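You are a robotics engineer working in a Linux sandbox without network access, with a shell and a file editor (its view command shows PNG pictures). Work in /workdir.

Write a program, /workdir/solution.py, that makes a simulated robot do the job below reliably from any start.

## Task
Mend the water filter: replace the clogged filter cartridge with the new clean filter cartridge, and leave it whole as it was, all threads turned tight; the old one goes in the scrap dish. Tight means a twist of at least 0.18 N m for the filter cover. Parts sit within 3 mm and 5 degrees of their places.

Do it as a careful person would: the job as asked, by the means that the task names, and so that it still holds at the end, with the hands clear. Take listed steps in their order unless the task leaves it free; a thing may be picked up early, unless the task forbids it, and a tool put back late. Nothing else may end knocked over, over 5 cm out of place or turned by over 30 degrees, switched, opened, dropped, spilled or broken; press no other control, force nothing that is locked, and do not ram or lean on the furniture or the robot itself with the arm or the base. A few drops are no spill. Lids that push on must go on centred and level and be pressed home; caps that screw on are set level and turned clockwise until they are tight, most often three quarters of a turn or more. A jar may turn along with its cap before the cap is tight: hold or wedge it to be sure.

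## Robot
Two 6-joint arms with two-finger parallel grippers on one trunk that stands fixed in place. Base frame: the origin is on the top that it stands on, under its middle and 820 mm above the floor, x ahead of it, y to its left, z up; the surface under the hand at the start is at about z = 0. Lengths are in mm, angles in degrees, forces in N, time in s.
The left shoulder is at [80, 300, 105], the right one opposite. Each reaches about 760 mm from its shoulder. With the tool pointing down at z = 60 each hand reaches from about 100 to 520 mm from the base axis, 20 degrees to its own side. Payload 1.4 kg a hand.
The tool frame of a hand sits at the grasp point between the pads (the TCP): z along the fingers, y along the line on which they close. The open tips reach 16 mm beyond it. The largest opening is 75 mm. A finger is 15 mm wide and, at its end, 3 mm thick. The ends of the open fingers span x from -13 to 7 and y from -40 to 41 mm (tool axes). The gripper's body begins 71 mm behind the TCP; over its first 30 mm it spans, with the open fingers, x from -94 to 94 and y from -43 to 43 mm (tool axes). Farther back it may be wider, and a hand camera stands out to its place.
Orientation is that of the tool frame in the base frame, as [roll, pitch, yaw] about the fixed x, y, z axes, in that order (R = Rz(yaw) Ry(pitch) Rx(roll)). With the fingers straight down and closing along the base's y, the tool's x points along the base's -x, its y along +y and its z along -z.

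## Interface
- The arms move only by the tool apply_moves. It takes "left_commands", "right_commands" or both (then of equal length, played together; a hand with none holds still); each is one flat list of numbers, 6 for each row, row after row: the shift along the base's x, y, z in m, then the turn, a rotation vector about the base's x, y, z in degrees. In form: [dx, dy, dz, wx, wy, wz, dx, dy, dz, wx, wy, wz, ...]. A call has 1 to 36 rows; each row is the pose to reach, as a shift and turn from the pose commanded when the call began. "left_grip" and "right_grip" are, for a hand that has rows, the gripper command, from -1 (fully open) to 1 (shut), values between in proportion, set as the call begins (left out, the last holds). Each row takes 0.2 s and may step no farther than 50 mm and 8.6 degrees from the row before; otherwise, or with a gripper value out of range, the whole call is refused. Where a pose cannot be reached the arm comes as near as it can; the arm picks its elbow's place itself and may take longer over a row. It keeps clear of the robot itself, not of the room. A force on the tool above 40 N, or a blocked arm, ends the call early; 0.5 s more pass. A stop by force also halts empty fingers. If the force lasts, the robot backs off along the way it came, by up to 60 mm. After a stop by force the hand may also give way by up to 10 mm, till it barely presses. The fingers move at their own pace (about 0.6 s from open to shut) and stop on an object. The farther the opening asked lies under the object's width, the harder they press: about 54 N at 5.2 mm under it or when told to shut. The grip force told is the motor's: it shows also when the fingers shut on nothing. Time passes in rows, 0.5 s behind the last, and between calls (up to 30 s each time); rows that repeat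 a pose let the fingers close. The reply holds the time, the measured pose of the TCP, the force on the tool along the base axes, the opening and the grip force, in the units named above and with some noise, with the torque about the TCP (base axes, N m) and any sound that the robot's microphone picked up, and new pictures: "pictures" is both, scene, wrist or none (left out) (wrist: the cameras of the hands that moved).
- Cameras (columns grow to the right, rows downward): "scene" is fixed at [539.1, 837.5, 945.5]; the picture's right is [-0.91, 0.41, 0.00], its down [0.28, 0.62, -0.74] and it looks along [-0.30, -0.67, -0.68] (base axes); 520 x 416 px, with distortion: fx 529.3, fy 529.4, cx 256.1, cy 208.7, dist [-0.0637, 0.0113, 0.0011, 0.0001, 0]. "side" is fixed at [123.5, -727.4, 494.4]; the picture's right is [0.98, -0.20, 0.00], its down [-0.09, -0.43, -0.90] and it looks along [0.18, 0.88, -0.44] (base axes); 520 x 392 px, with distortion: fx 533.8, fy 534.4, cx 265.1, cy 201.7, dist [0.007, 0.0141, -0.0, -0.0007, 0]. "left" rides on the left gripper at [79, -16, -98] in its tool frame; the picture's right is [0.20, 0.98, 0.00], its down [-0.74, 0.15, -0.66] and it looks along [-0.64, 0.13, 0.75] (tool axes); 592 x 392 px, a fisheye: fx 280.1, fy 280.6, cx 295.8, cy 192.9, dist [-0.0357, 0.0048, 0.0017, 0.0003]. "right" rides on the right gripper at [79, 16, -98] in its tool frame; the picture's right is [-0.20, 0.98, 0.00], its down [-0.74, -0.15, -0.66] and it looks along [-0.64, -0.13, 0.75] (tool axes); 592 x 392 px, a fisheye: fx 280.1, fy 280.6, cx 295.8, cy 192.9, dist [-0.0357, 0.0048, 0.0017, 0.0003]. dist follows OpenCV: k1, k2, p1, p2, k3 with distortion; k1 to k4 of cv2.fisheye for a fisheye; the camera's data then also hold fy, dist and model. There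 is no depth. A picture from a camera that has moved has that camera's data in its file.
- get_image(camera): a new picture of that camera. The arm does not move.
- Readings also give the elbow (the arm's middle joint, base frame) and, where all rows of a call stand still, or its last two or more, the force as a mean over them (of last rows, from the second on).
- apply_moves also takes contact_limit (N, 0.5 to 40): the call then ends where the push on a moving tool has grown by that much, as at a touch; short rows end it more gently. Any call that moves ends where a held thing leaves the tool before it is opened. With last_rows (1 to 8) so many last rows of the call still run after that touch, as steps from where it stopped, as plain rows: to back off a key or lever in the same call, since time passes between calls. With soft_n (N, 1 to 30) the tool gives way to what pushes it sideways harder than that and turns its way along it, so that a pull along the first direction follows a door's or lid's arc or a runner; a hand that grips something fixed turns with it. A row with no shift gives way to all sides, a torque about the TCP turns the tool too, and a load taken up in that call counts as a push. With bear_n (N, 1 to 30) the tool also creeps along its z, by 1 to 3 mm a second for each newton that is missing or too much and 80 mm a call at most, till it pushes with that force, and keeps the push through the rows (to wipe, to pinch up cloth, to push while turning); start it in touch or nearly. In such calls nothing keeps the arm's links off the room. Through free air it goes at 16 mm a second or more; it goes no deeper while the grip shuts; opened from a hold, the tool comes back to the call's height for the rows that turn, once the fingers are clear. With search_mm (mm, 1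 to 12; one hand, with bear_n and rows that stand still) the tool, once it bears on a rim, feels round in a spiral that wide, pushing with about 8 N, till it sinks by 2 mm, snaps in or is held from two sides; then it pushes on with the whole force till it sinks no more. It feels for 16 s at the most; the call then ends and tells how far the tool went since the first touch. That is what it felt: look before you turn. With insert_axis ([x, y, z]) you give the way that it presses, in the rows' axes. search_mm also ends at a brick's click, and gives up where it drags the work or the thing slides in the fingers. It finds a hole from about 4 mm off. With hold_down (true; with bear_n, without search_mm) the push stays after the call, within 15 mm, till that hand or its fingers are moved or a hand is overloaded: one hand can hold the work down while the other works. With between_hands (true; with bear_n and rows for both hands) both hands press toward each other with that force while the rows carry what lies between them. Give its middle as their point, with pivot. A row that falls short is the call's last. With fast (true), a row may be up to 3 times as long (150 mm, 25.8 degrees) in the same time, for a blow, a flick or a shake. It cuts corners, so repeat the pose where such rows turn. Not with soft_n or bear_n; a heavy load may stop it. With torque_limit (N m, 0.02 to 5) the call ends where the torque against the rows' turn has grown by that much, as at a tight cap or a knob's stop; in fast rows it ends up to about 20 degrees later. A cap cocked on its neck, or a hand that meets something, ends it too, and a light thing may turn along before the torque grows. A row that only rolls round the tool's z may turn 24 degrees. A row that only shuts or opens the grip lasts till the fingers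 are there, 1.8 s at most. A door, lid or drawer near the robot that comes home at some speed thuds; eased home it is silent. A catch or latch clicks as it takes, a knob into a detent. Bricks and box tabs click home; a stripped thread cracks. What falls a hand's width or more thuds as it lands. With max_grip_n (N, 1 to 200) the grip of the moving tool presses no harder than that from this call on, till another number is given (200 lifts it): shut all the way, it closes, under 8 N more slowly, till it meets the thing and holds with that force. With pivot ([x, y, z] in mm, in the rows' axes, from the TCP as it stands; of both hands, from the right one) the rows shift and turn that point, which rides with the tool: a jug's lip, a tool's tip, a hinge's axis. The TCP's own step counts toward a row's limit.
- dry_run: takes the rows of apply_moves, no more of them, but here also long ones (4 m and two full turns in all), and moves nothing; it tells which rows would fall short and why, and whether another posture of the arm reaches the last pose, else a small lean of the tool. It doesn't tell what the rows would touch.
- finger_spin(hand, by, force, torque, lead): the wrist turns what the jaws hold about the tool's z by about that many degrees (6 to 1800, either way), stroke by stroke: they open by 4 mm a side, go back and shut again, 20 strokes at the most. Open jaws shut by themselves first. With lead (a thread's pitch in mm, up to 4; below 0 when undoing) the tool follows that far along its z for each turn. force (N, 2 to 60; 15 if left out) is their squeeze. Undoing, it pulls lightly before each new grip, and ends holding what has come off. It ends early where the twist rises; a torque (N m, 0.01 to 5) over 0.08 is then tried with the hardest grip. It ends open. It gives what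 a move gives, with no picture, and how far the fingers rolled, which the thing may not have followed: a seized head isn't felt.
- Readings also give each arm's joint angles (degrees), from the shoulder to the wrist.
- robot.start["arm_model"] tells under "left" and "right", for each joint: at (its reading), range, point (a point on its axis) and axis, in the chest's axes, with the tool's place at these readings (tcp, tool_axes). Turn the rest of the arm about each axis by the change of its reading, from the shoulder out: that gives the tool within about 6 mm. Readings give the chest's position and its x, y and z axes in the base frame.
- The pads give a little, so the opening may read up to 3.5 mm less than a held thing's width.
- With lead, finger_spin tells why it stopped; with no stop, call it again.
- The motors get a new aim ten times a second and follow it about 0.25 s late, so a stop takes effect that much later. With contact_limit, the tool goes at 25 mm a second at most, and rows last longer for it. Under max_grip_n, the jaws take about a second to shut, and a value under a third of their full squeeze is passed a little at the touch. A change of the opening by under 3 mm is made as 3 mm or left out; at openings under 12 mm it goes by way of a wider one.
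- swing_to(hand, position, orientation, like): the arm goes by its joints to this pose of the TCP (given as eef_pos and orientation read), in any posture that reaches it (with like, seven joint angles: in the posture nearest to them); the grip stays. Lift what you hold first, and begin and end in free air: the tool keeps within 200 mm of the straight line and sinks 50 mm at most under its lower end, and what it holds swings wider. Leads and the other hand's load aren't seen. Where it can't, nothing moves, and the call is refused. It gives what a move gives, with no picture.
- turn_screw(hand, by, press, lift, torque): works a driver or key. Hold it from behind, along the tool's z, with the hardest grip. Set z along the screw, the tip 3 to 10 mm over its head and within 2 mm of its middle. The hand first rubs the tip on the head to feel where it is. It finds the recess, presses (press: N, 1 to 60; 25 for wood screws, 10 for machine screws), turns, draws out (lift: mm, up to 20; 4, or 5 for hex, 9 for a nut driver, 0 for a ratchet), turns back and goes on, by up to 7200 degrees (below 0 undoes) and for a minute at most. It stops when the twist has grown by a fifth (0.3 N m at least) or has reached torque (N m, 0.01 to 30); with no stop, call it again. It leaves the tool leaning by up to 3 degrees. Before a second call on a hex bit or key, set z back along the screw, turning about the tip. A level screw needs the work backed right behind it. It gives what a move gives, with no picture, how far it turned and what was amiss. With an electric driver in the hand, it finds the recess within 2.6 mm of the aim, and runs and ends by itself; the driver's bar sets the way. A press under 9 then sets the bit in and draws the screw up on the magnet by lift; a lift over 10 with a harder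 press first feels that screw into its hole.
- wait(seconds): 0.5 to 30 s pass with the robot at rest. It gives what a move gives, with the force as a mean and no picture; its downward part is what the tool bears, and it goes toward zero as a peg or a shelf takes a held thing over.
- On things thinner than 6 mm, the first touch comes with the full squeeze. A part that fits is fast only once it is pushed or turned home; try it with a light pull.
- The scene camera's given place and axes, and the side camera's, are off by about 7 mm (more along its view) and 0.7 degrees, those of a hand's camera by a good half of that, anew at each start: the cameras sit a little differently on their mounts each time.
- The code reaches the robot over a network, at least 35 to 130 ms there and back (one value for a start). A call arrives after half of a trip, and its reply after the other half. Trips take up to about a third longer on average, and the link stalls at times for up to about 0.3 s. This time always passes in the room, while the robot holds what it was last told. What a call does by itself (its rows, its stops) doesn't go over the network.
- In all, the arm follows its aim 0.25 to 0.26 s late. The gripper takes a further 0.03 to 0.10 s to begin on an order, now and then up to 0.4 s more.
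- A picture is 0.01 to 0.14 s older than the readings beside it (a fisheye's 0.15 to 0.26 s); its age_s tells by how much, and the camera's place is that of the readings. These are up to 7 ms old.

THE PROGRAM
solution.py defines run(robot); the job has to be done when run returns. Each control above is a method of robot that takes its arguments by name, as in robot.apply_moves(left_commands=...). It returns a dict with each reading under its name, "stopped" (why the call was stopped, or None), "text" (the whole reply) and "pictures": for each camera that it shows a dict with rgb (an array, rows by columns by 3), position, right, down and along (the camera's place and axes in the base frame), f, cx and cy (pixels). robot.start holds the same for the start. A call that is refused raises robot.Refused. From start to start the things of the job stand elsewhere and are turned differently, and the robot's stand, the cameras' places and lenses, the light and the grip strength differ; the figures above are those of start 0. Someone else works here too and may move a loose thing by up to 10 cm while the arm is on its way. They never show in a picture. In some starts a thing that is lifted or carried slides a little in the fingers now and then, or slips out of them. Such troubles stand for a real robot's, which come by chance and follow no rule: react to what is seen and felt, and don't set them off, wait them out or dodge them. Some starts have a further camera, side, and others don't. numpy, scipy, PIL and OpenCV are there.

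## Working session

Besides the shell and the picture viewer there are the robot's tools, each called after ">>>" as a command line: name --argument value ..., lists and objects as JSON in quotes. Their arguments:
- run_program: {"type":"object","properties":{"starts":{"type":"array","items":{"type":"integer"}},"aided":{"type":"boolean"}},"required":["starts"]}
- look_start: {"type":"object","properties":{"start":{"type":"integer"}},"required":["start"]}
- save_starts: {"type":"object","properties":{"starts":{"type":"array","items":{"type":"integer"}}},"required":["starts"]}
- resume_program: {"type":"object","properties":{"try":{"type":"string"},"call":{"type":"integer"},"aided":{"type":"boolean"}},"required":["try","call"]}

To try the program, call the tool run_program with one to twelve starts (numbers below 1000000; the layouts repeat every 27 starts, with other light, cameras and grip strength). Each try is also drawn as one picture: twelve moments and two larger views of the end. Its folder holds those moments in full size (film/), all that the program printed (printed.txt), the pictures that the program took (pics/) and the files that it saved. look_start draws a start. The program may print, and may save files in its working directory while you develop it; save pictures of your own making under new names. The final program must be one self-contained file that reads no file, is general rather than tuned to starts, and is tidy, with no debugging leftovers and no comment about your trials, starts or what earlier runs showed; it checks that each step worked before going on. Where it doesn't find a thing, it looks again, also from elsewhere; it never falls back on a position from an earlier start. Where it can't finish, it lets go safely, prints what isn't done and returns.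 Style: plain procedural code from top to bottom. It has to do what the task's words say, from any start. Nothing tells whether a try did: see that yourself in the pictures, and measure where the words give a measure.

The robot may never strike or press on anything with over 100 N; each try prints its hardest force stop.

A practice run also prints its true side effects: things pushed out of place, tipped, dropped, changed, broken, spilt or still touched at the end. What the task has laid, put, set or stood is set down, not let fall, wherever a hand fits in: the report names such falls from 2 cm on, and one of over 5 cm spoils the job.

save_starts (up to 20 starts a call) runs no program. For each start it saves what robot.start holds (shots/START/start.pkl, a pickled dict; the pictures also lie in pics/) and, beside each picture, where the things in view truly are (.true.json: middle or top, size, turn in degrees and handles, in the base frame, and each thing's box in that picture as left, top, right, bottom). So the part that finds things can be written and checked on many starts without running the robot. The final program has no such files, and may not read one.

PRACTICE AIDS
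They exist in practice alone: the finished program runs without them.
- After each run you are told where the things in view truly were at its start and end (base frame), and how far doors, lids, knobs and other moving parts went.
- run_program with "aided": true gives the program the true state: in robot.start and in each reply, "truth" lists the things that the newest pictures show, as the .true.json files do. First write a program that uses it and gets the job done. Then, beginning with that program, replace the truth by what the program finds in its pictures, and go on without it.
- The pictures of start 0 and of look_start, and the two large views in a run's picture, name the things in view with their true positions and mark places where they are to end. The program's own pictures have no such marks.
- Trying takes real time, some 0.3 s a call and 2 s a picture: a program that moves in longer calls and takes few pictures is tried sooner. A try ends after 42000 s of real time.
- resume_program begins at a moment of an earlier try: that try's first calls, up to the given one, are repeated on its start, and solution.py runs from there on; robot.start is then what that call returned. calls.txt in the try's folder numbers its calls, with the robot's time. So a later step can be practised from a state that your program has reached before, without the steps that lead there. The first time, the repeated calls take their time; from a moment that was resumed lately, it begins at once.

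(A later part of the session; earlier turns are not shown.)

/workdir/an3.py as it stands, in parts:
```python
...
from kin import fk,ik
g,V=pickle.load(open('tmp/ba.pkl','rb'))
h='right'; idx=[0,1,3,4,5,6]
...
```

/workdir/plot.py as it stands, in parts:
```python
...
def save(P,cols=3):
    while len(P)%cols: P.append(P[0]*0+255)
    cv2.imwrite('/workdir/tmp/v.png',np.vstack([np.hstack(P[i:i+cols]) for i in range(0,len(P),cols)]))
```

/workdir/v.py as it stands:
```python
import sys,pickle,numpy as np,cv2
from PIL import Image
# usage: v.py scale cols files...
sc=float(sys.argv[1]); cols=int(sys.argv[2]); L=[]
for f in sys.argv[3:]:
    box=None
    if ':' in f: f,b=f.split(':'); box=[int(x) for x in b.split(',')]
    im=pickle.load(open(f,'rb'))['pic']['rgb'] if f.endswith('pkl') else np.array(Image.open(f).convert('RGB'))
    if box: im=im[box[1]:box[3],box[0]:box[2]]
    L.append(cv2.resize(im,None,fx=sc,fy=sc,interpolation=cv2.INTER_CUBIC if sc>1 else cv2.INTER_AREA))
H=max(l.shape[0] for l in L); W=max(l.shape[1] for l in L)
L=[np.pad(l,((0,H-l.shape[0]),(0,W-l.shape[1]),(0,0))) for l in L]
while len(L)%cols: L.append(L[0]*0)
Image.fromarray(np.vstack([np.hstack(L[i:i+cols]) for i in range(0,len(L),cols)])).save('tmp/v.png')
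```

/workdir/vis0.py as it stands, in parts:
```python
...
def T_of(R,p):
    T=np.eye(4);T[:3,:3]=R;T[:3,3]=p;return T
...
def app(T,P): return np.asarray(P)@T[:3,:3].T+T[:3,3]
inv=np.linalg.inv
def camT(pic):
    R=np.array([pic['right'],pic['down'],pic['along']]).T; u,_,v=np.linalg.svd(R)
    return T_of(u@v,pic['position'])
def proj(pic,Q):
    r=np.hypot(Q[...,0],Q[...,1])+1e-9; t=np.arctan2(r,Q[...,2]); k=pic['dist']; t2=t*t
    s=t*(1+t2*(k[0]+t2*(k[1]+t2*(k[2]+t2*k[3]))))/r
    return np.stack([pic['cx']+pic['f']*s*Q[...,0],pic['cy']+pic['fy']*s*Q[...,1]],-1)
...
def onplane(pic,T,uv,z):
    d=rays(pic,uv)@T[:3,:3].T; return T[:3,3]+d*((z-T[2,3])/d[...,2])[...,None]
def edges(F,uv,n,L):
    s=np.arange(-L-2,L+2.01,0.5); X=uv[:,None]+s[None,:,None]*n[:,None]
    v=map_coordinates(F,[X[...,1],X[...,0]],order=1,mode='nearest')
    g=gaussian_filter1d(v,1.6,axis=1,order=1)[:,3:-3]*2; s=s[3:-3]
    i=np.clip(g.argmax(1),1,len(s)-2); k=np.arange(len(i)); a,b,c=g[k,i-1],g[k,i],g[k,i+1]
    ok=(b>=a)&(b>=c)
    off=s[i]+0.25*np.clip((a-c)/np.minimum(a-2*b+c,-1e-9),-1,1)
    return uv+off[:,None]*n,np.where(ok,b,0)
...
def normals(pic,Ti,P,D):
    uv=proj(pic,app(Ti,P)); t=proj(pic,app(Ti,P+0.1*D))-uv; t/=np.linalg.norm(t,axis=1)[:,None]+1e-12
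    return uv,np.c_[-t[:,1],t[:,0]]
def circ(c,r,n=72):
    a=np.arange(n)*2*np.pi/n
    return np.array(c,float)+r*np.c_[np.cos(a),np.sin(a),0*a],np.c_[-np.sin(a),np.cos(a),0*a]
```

View /workdir/tmp/v.png

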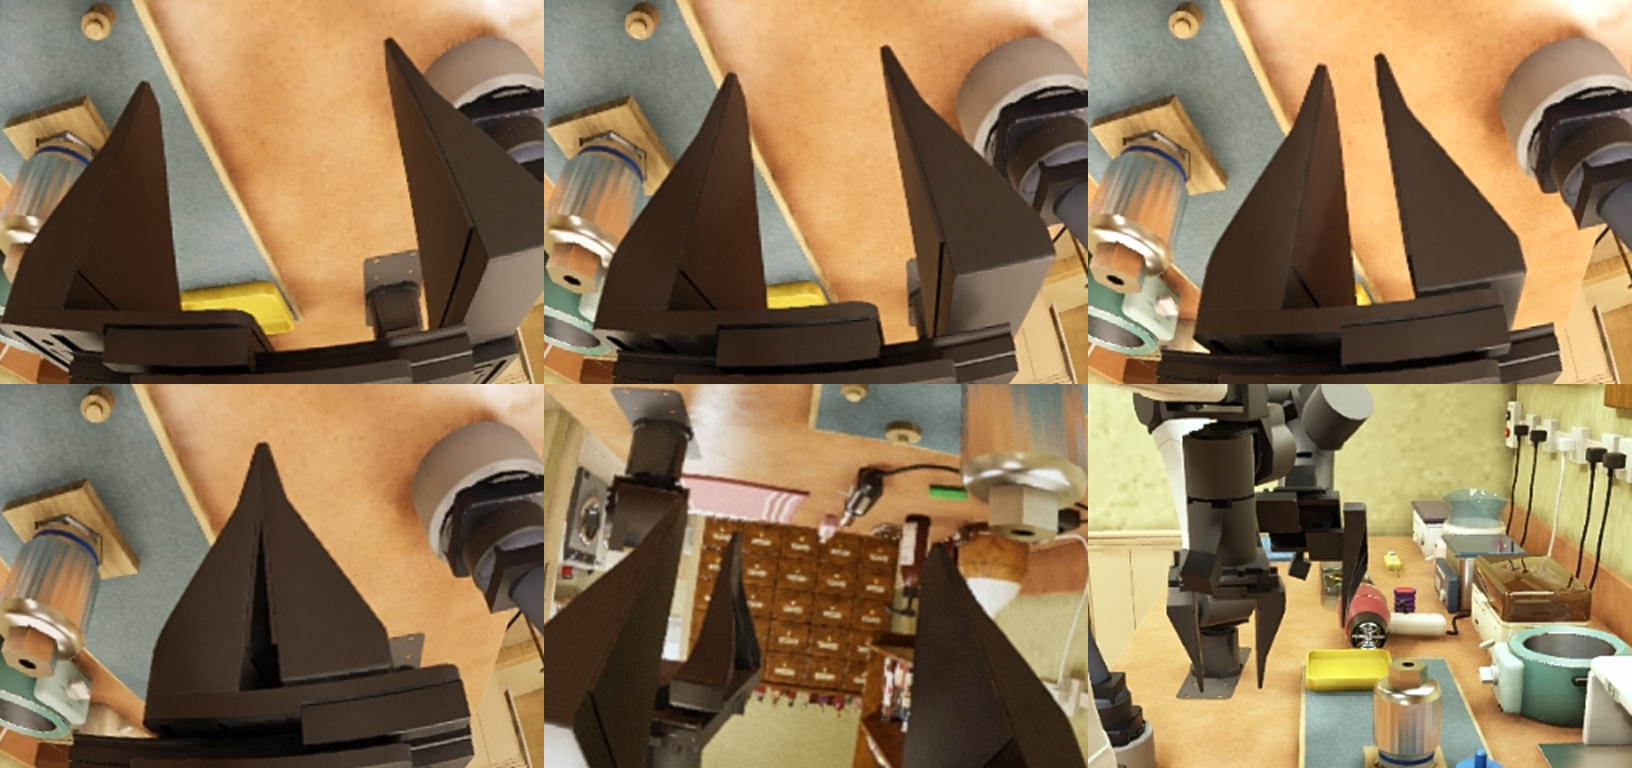

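```bash
cd /workdir; cat > an5.py <<'E'
from vis0 import *
def Mof(v):
    r=v['r']; return inv(T_of(Rot.from_euler('xyz',r['right_orientation'],degrees=True).as_matrix(),r['right_eef_pos']))@camT(v['pic'])
def tip(pic,uv0,d):
    G=pic['rgb'].astype(np.float32).max(2); k=8; x0,y0=(np.array(uv0)-22).astype(int)
    W=cv2.resize(G[y0:y0+44,x0:x0+44],None,fx=k,fy=k,interpolation=cv2.INTER_CUBIC)
    dark=np.percentile(W,5); bg=np.percentile(W,60); m=(W<(dark+bg)/2).astype(np.uint8)
    n,l,st,_=cv2.connectedComponentsWithStats(m); i=1+np.argmax(st[1:,4]); ys,xs=np.nonzero(l==i)
    s=xs*d[0]+ys*d[1]; top=s>s.max()-1.5*k
    p=np.array([xs[top].mean(),ys[top].mean()]); p+=d*(s.max()-p@d)
    return (p+0.5)/k-0.5+[x0,y0]
D=[np.array([0.1,-0.995]),np.array([-0.3,-0.954])]
F=[pickle.load(open(f'runs/010_start4/f{k}.pkl','rb')) for k in range(5)]
M=Mof(F[0]); obs=[]
for v in F:
    g=v['r']['right_finger_gap']; u=proj(v['pic'],app(inv(M),[[0,-g/2-1,16],[0,g/2+1,16]]))
    obs.append((g,[tip(v['pic'],u[i],D[i]) for i in range(2)]))
pic=F[0]['pic']
def f(x): return np.concatenate([(proj(pic,app(inv(M),[[x[0],x[1]-g/2-x[3],x[2]],[x[0],x[1]+g/2+x[3],x[2]]]))-o).ravel() for g,o in obs])
s=least_squares(f,[0,0,16,1]); print(s.x.round(2),s.fun.round(1)); t=s.x[3]
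out=[]
for st in range(27):
    d=pickle.load(open(f'shots/{st}/start.pkl','rb')); pic=d['pictures']['right']; M=Mof({'r':d,'pic':pic})
    u=proj(pic,app(inv(M),[[0,-39,16],[0,39,16]])); obs=[(d['right_finger_gap'],[tip(pic,u[i],D[i]) for i in range(2)])]
    s=least_squares(lambda x:f(np.r_[x,t]),[0,0,16]); print(st,s.x.round(1),abs(s.fun).max().round(1),end=' | ')
    if abs(s.fun).max()<1: out.append(s.x)
print(np.median(out,0),np.mean(out,0),np.std(out,0))
E
python3 an5.py; python3 v.py 8 4 runs/010_start4/f0.pkl:200,160,245,220 runs/010_start4/f0.pkl:358,135,403,195 shots/1/pics/000_right.png:200,160,245,220 shots/1/pics/000_right.png:358,135,403,195
```

```text
[ 6.53 -0.   14.28  1.29] [-0.2 -0.5 -0.1  0.4  0.1  0.1  0.2  0.4 -0.  -0.  -0.   0.1 -0.2 -0.3
  0.1  0.2  0.  -0.6  0.   0.1]
0 [ 5.9  1.  19.8] 9.4 | 1 [ 9.9  3.  13. ] 10.0 | 2 [ 2.1 -1.9 13.2] 0.2 | 3 [10.2  7.7 11.2] 1.5 | 4 [ 5.8  0.  14.1] 0.4 | 5 [7.3 1.6 9.8] 0.1 | 6 [ 7.5  2.6 19.5] 0.8 | 7 [11.7 -4.5 14. ] 9.0 | 8 [ 6.5  0.4 17.7] 0.4 | 9 [18.  -1.3  4.7] 7.7 | 10 [-1.8  5.2 29. ] 10.9 | 11 [15.1  1.8 11.7] 3.8 | 12 [ 9.8  5.3 21.5] 0.4 | 13 [ 6.6  2.1 12.8] 0.2 | 14 [12.  -1.9  6.4] 0.0 | 15 [ 7.2  4.3 14.1] 0.5 | 16 [ 6.6  1.2 21.7] 6.5 | 17 [ 9.3 -2.9  8.5] 0.2 | 18 [11.6 -1.  17.2] 5.2 | 19 [15.  -2.5  6.7] 5.9 | 20 [ 4.9  0.3 14.3] 0.5 | 21 [ 5.4 -0.3 14.1] 0.1 | 22 [ 8.9  4.8 11.9] 0.5 | 23 [ 6.  -2.  16.4] 0.3 | 24 [18.1 -1.6  3.9] 8.5 | 25 [ 5.8  2.5 25.2] 4.4 | 26 [14.5 -2.5 14.2] 0.4 | [ 7.23690187  0.34120067 14.10029253] [ 7.58637391  0.66657307 13.89976225] [2.91317453 2.61583593 3.79769475]
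```

View /workdir/tmp/v.png

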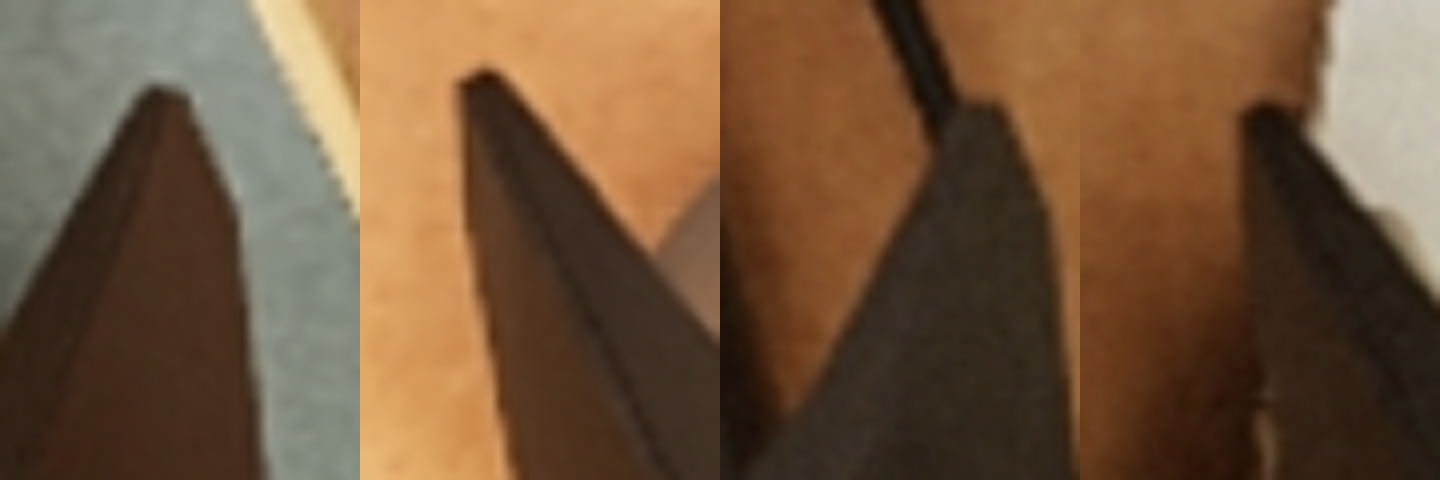

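```bash
cd /workdir; python3 v.py 0.5 7 $(for s in $(seq 0 26); do echo shots/$s/pics/000_right.png:200,0,592,260; done)
```

```text
(no output)
```

View /workdir/tmp/v.png

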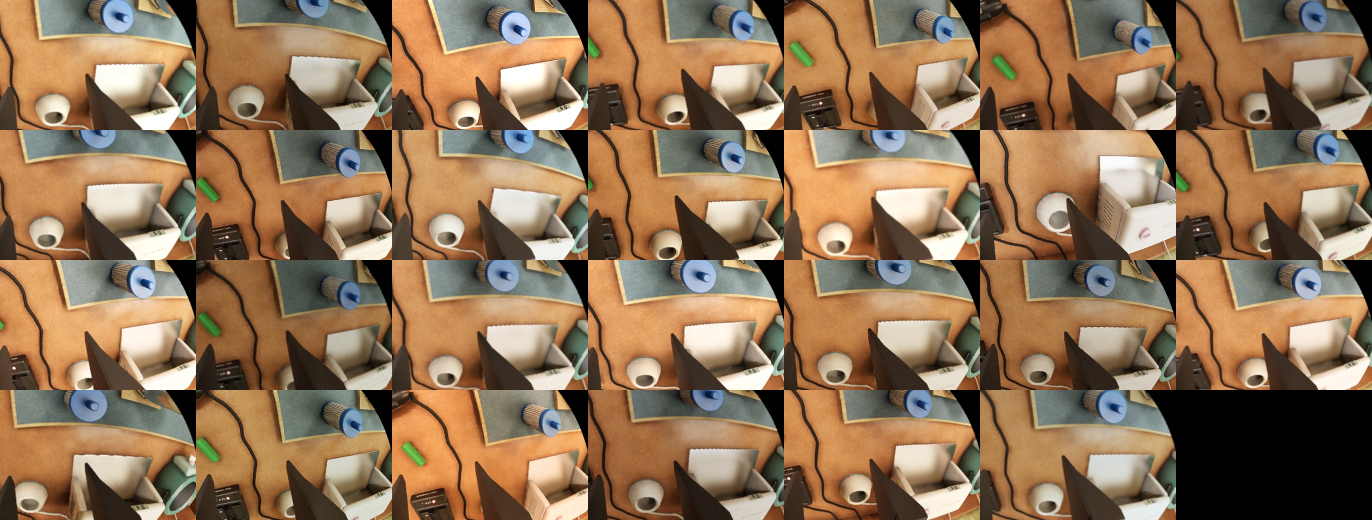

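```bash
cd /workdir; ls; ls runs; cat > an6.py <<'E'
from vis0 import *
g,V=pickle.load(open('tmp/ba.pkl','rb'))
SC=188/(g[1]-g[0])
for v in V: v['T'][:3,3]=(v['T'][:3,3]-[0,0,12])*SC+[0,0,12]
print('mat',(g[:6]*SC).round(2),12+(g[9]-12)*SC)
def feat(pic,k):
    I=pic['rgb'].astype(float)
    return {'red':I[...,0]-I[...,1],'blue':I[...,2]-I[...,0],'warm':I[...,0]-I[...,2],'white':I.min(2),'dark':-I.min(2),'notred':I[...,1]-I[...,0]}[k]
def arcs(x,eye,parts):
    P=[];D=[]
    for ri,zi,side in parts:
        p,d=circ([x[0],x[1],x[zi]],x[ri],90); o=(p-[x[0],x[1],x[zi]])/x[ri]; e=eye-p; e/=np.linalg.norm(e,axis=1)[:,None]; f=(o*e).sum(1)
        k={'far':f<-0.05,'near':f>0.05,'all':f<9}[side]; P.append(p[k]);D.append(d[k])
    return np.vstack(P),np.vstack(D)
def fit(name,x0,parts,key,views,free,Ls=(5,3,2,2),thr=8):
    x=np.array(x0,float)
    for L in Ls:
        Ms=[]
        for k in views:
            v=V[k]; eye=v['T'][:3,3]; xs=x.copy()
            P,D=arcs(x,eye,parts); uv,n=normals(v['pic'],inv(v['T']),P,D)
            n=-n if ((proj(v['pic'],app(inv(v['T']),P+0.1*np.cross(D,[0,0,1])))-uv)*n).sum()<0 else n
            e,s=edges(-feat(v['pic'],key),uv,n,L); ok=(s>thr)&(e[:,1]>3)
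            idx=[]
            for ri,zi,side in parts:
                p,d=arcs(x,eye,[(ri,zi,side)]); idx+=[(ri,zi)]*len(p)
            idx=np.array(idx); O=np.cross(D,[0,0,1]); Ms.append((v,O[ok],idx[ok],e[ok],n[ok]))
        def f(y):
            z=x.copy(); z[free]=y
            return np.concatenate([((proj(v['pic'],app(inv(v['T']),O*z[i[:,0]][:,None]+np.c_[np.full(len(O),z[0]),np.full(len(O),z[1]),z[i[:,1]]]))-e)*n).sum(1) for v,O,i,e,n in Ms])
        s=least_squares(f,x[free],loss='cauchy',f_scale=L/4); x[free]=s.x
    print(name,x.round(2),len(s.fun),np.median(abs(s.fun)).round(2))
A=[0,1,2,3,4,5,6,7,8,9,24]
fit('gasket',[0,0,12.5,104,99],[(2,3,'far'),(2,4,'near')],'red',A,[0,1,2,3,4])
fit('gasket hole',[0,0,5.4,104],[(2,3,'all')],'notred',A,[0,1,2,3])
fit('strainer out',[0,0,21,99,90],[(2,3,'far'),(2,4,'near')],'white',A,[0,1,2,3,4])
fit('strainer in',[0,0,18.5,99],[(2,3,'near')],'dark',A,[0,1,2,3])
fit('cap',[50.5,-107.5,21,72,66],[(2,3,'far'),(2,4,'near')],'blue',[0,3,4,8,12,13,14,15,24],[0,1,2,3,4])
for k in (16,17,19,18):
    v=V[k]
    print(k,[(n,proj(v['pic'],app(inv(v['T']),[p])).round(0)) for n,p in (('o',[0,0,12]),)])
for k,uv,z in ((16,[209,94],24),(16,[357,76],26)): print(onplane(V[k]['pic'],V[k]['T'],uv,z))
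pickle.dump(V,open('tmp/V.pkl','wb'))
E
python3 an6.py
```

```text
an1.py
an2.py
an3.py
an4.py
an5.py
e1.py
kin.py
lib0.py
mont.py
pics
plot.py
runs
shots
solution.py
start0
tmp
v.py
vis0.py
003_start0
004_start0
005_start0
006_start0
007_start0
008_start0
009_start0
010_start4
mat [ -99.16   88.84 -197.77  340.73   39.31   43.29] 22.74450931714805
gasket [ -0.63  -0.69  12.55 103.82  98.35] 928 0.35
gasket hole [ -0.53  -0.67   5.48 103.45] 990 0.36
strainer out [-0.57 -0.72 21.36 98.59 89.28] 895 0.3
strainer in [-0.55 -0.77 18.97 98.97] 377 0.35
cap [  50.19 -108.46   20.63   71.2    63.83] 760 0.15
16 [('o', array([[424., 203.]]))]
17 [('o', array([[328., 259.]]))]
19 [('o', array([[407., 205.]]))]
18 [('o', array([[354., 192.]]))]
[ -51.16737157 -165.17768108   24.        ]
[-78.96375394 -95.53427547  26.        ]
```

```bash
cd /workdir; sed -i '/^for k in (16,17,19,18)/,$d' an6.py; sed -i "/^fit(/d" an6.py; cat >> an6.py <<'E'
fit('peg L',[-51,-165,15,22,12],[(2,3,'far'),(2,4,'near')],'warm',[0,1,12,13,14,15,16,17,18,20,24],[0,1,2,3])
fit('peg S',[-79,-95.5,8.5,24,12],[(2,3,'far'),(2,4,'near')],'warm',[0,1,2,5,6,7,14,15,16,18,19,20,24],[0,1,2,3])
fit('nub',[-0.6,-0.7,4.5,106],[(2,3,'all')],'white',A,[0,1,2,3],Ls=(2,2,1.5),thr=3)
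fit('ring',[0,0,27,43],[(2,3,'near')],'blue',A,[0,1,2,3],Ls=(4,2,1.5),thr=5)
# overlays
from PIL import Image
def ov(k,c,items,half=45,sc=5):
    v=V[k]; Ti=inv(v['T']); u=proj(v['pic'],app(Ti,[c]))[0].astype(int); u=np.clip(u,half,[592-half,392-half])
    im=cv2.resize(v['pic']['rgb'][u[1]-half:u[1]+half,u[0]-half:u[0]+half],None,fx=sc,fy=sc,interpolation=cv2.INTER_CUBIC)
    for cc,r in items:
        for p in (proj(v['pic'],app(Ti,circ(cc,r,24)[0]))-u+half+.5)*sc: cv2.circle(im,(int(p[0]),int(p[1])),1,(0,255,0),-1)
    return im
L=[ov(13,[50.2,-108.5,75],[([50.2,-108.5,88],4.5),([50.2,-108.5,72],4.5),([50.2,-108.5,72],21)]),
   ov(9,[0,0,100],[([-.6,-.7,106],4.5),([-.6,-.7,104],5.5)]),
   ov(5,[0,0,55],[([0,0,64],27),([0,0,64],23),([0,0,43],27)],half=75,sc=3),
   ov(17,[-51,-165,22],[([-51,-165,22],15),([-51,-165,28],4.5)]),
   ov(17,[-79,-95.5,22],[([-79,-95.5,24],8.5),([-79,-95.5,29],4.5)]),
   ov(17,[0,0,40],[([0,0,43],27),([0,0,64],27)],half=75,sc=3)]
Image.fromarray(np.vstack([np.hstack(L[:3]),np.hstack(L[3:])])).save('tmp/v.png')
E
python3 an6.py
```

```text
mat [ -99.16   88.84 -197.77  340.73   39.31   43.29] 22.74450931714805
peg L [ -51. -165.   15.   22.   12.] 0 nan
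peg S [-77.28 -93.5    8.86  24.2   12.  ] 995 0.25
nub [ -0.39  -0.25   3.65 105.55] 709 0.44
ring [-0.08 -0.14 29.03 39.34] 280 0.2
numpy/_core/fromnumeric.py:3860: RuntimeWarning: Mean of empty slice.
  return _methods._mean(a, axis=axis, dtype=dtype,
numpy/_core/_methods.py:144: RuntimeWarning: invalid value encountered in scalar divide
  ret = ret.dtype.type(ret / rcount)
```

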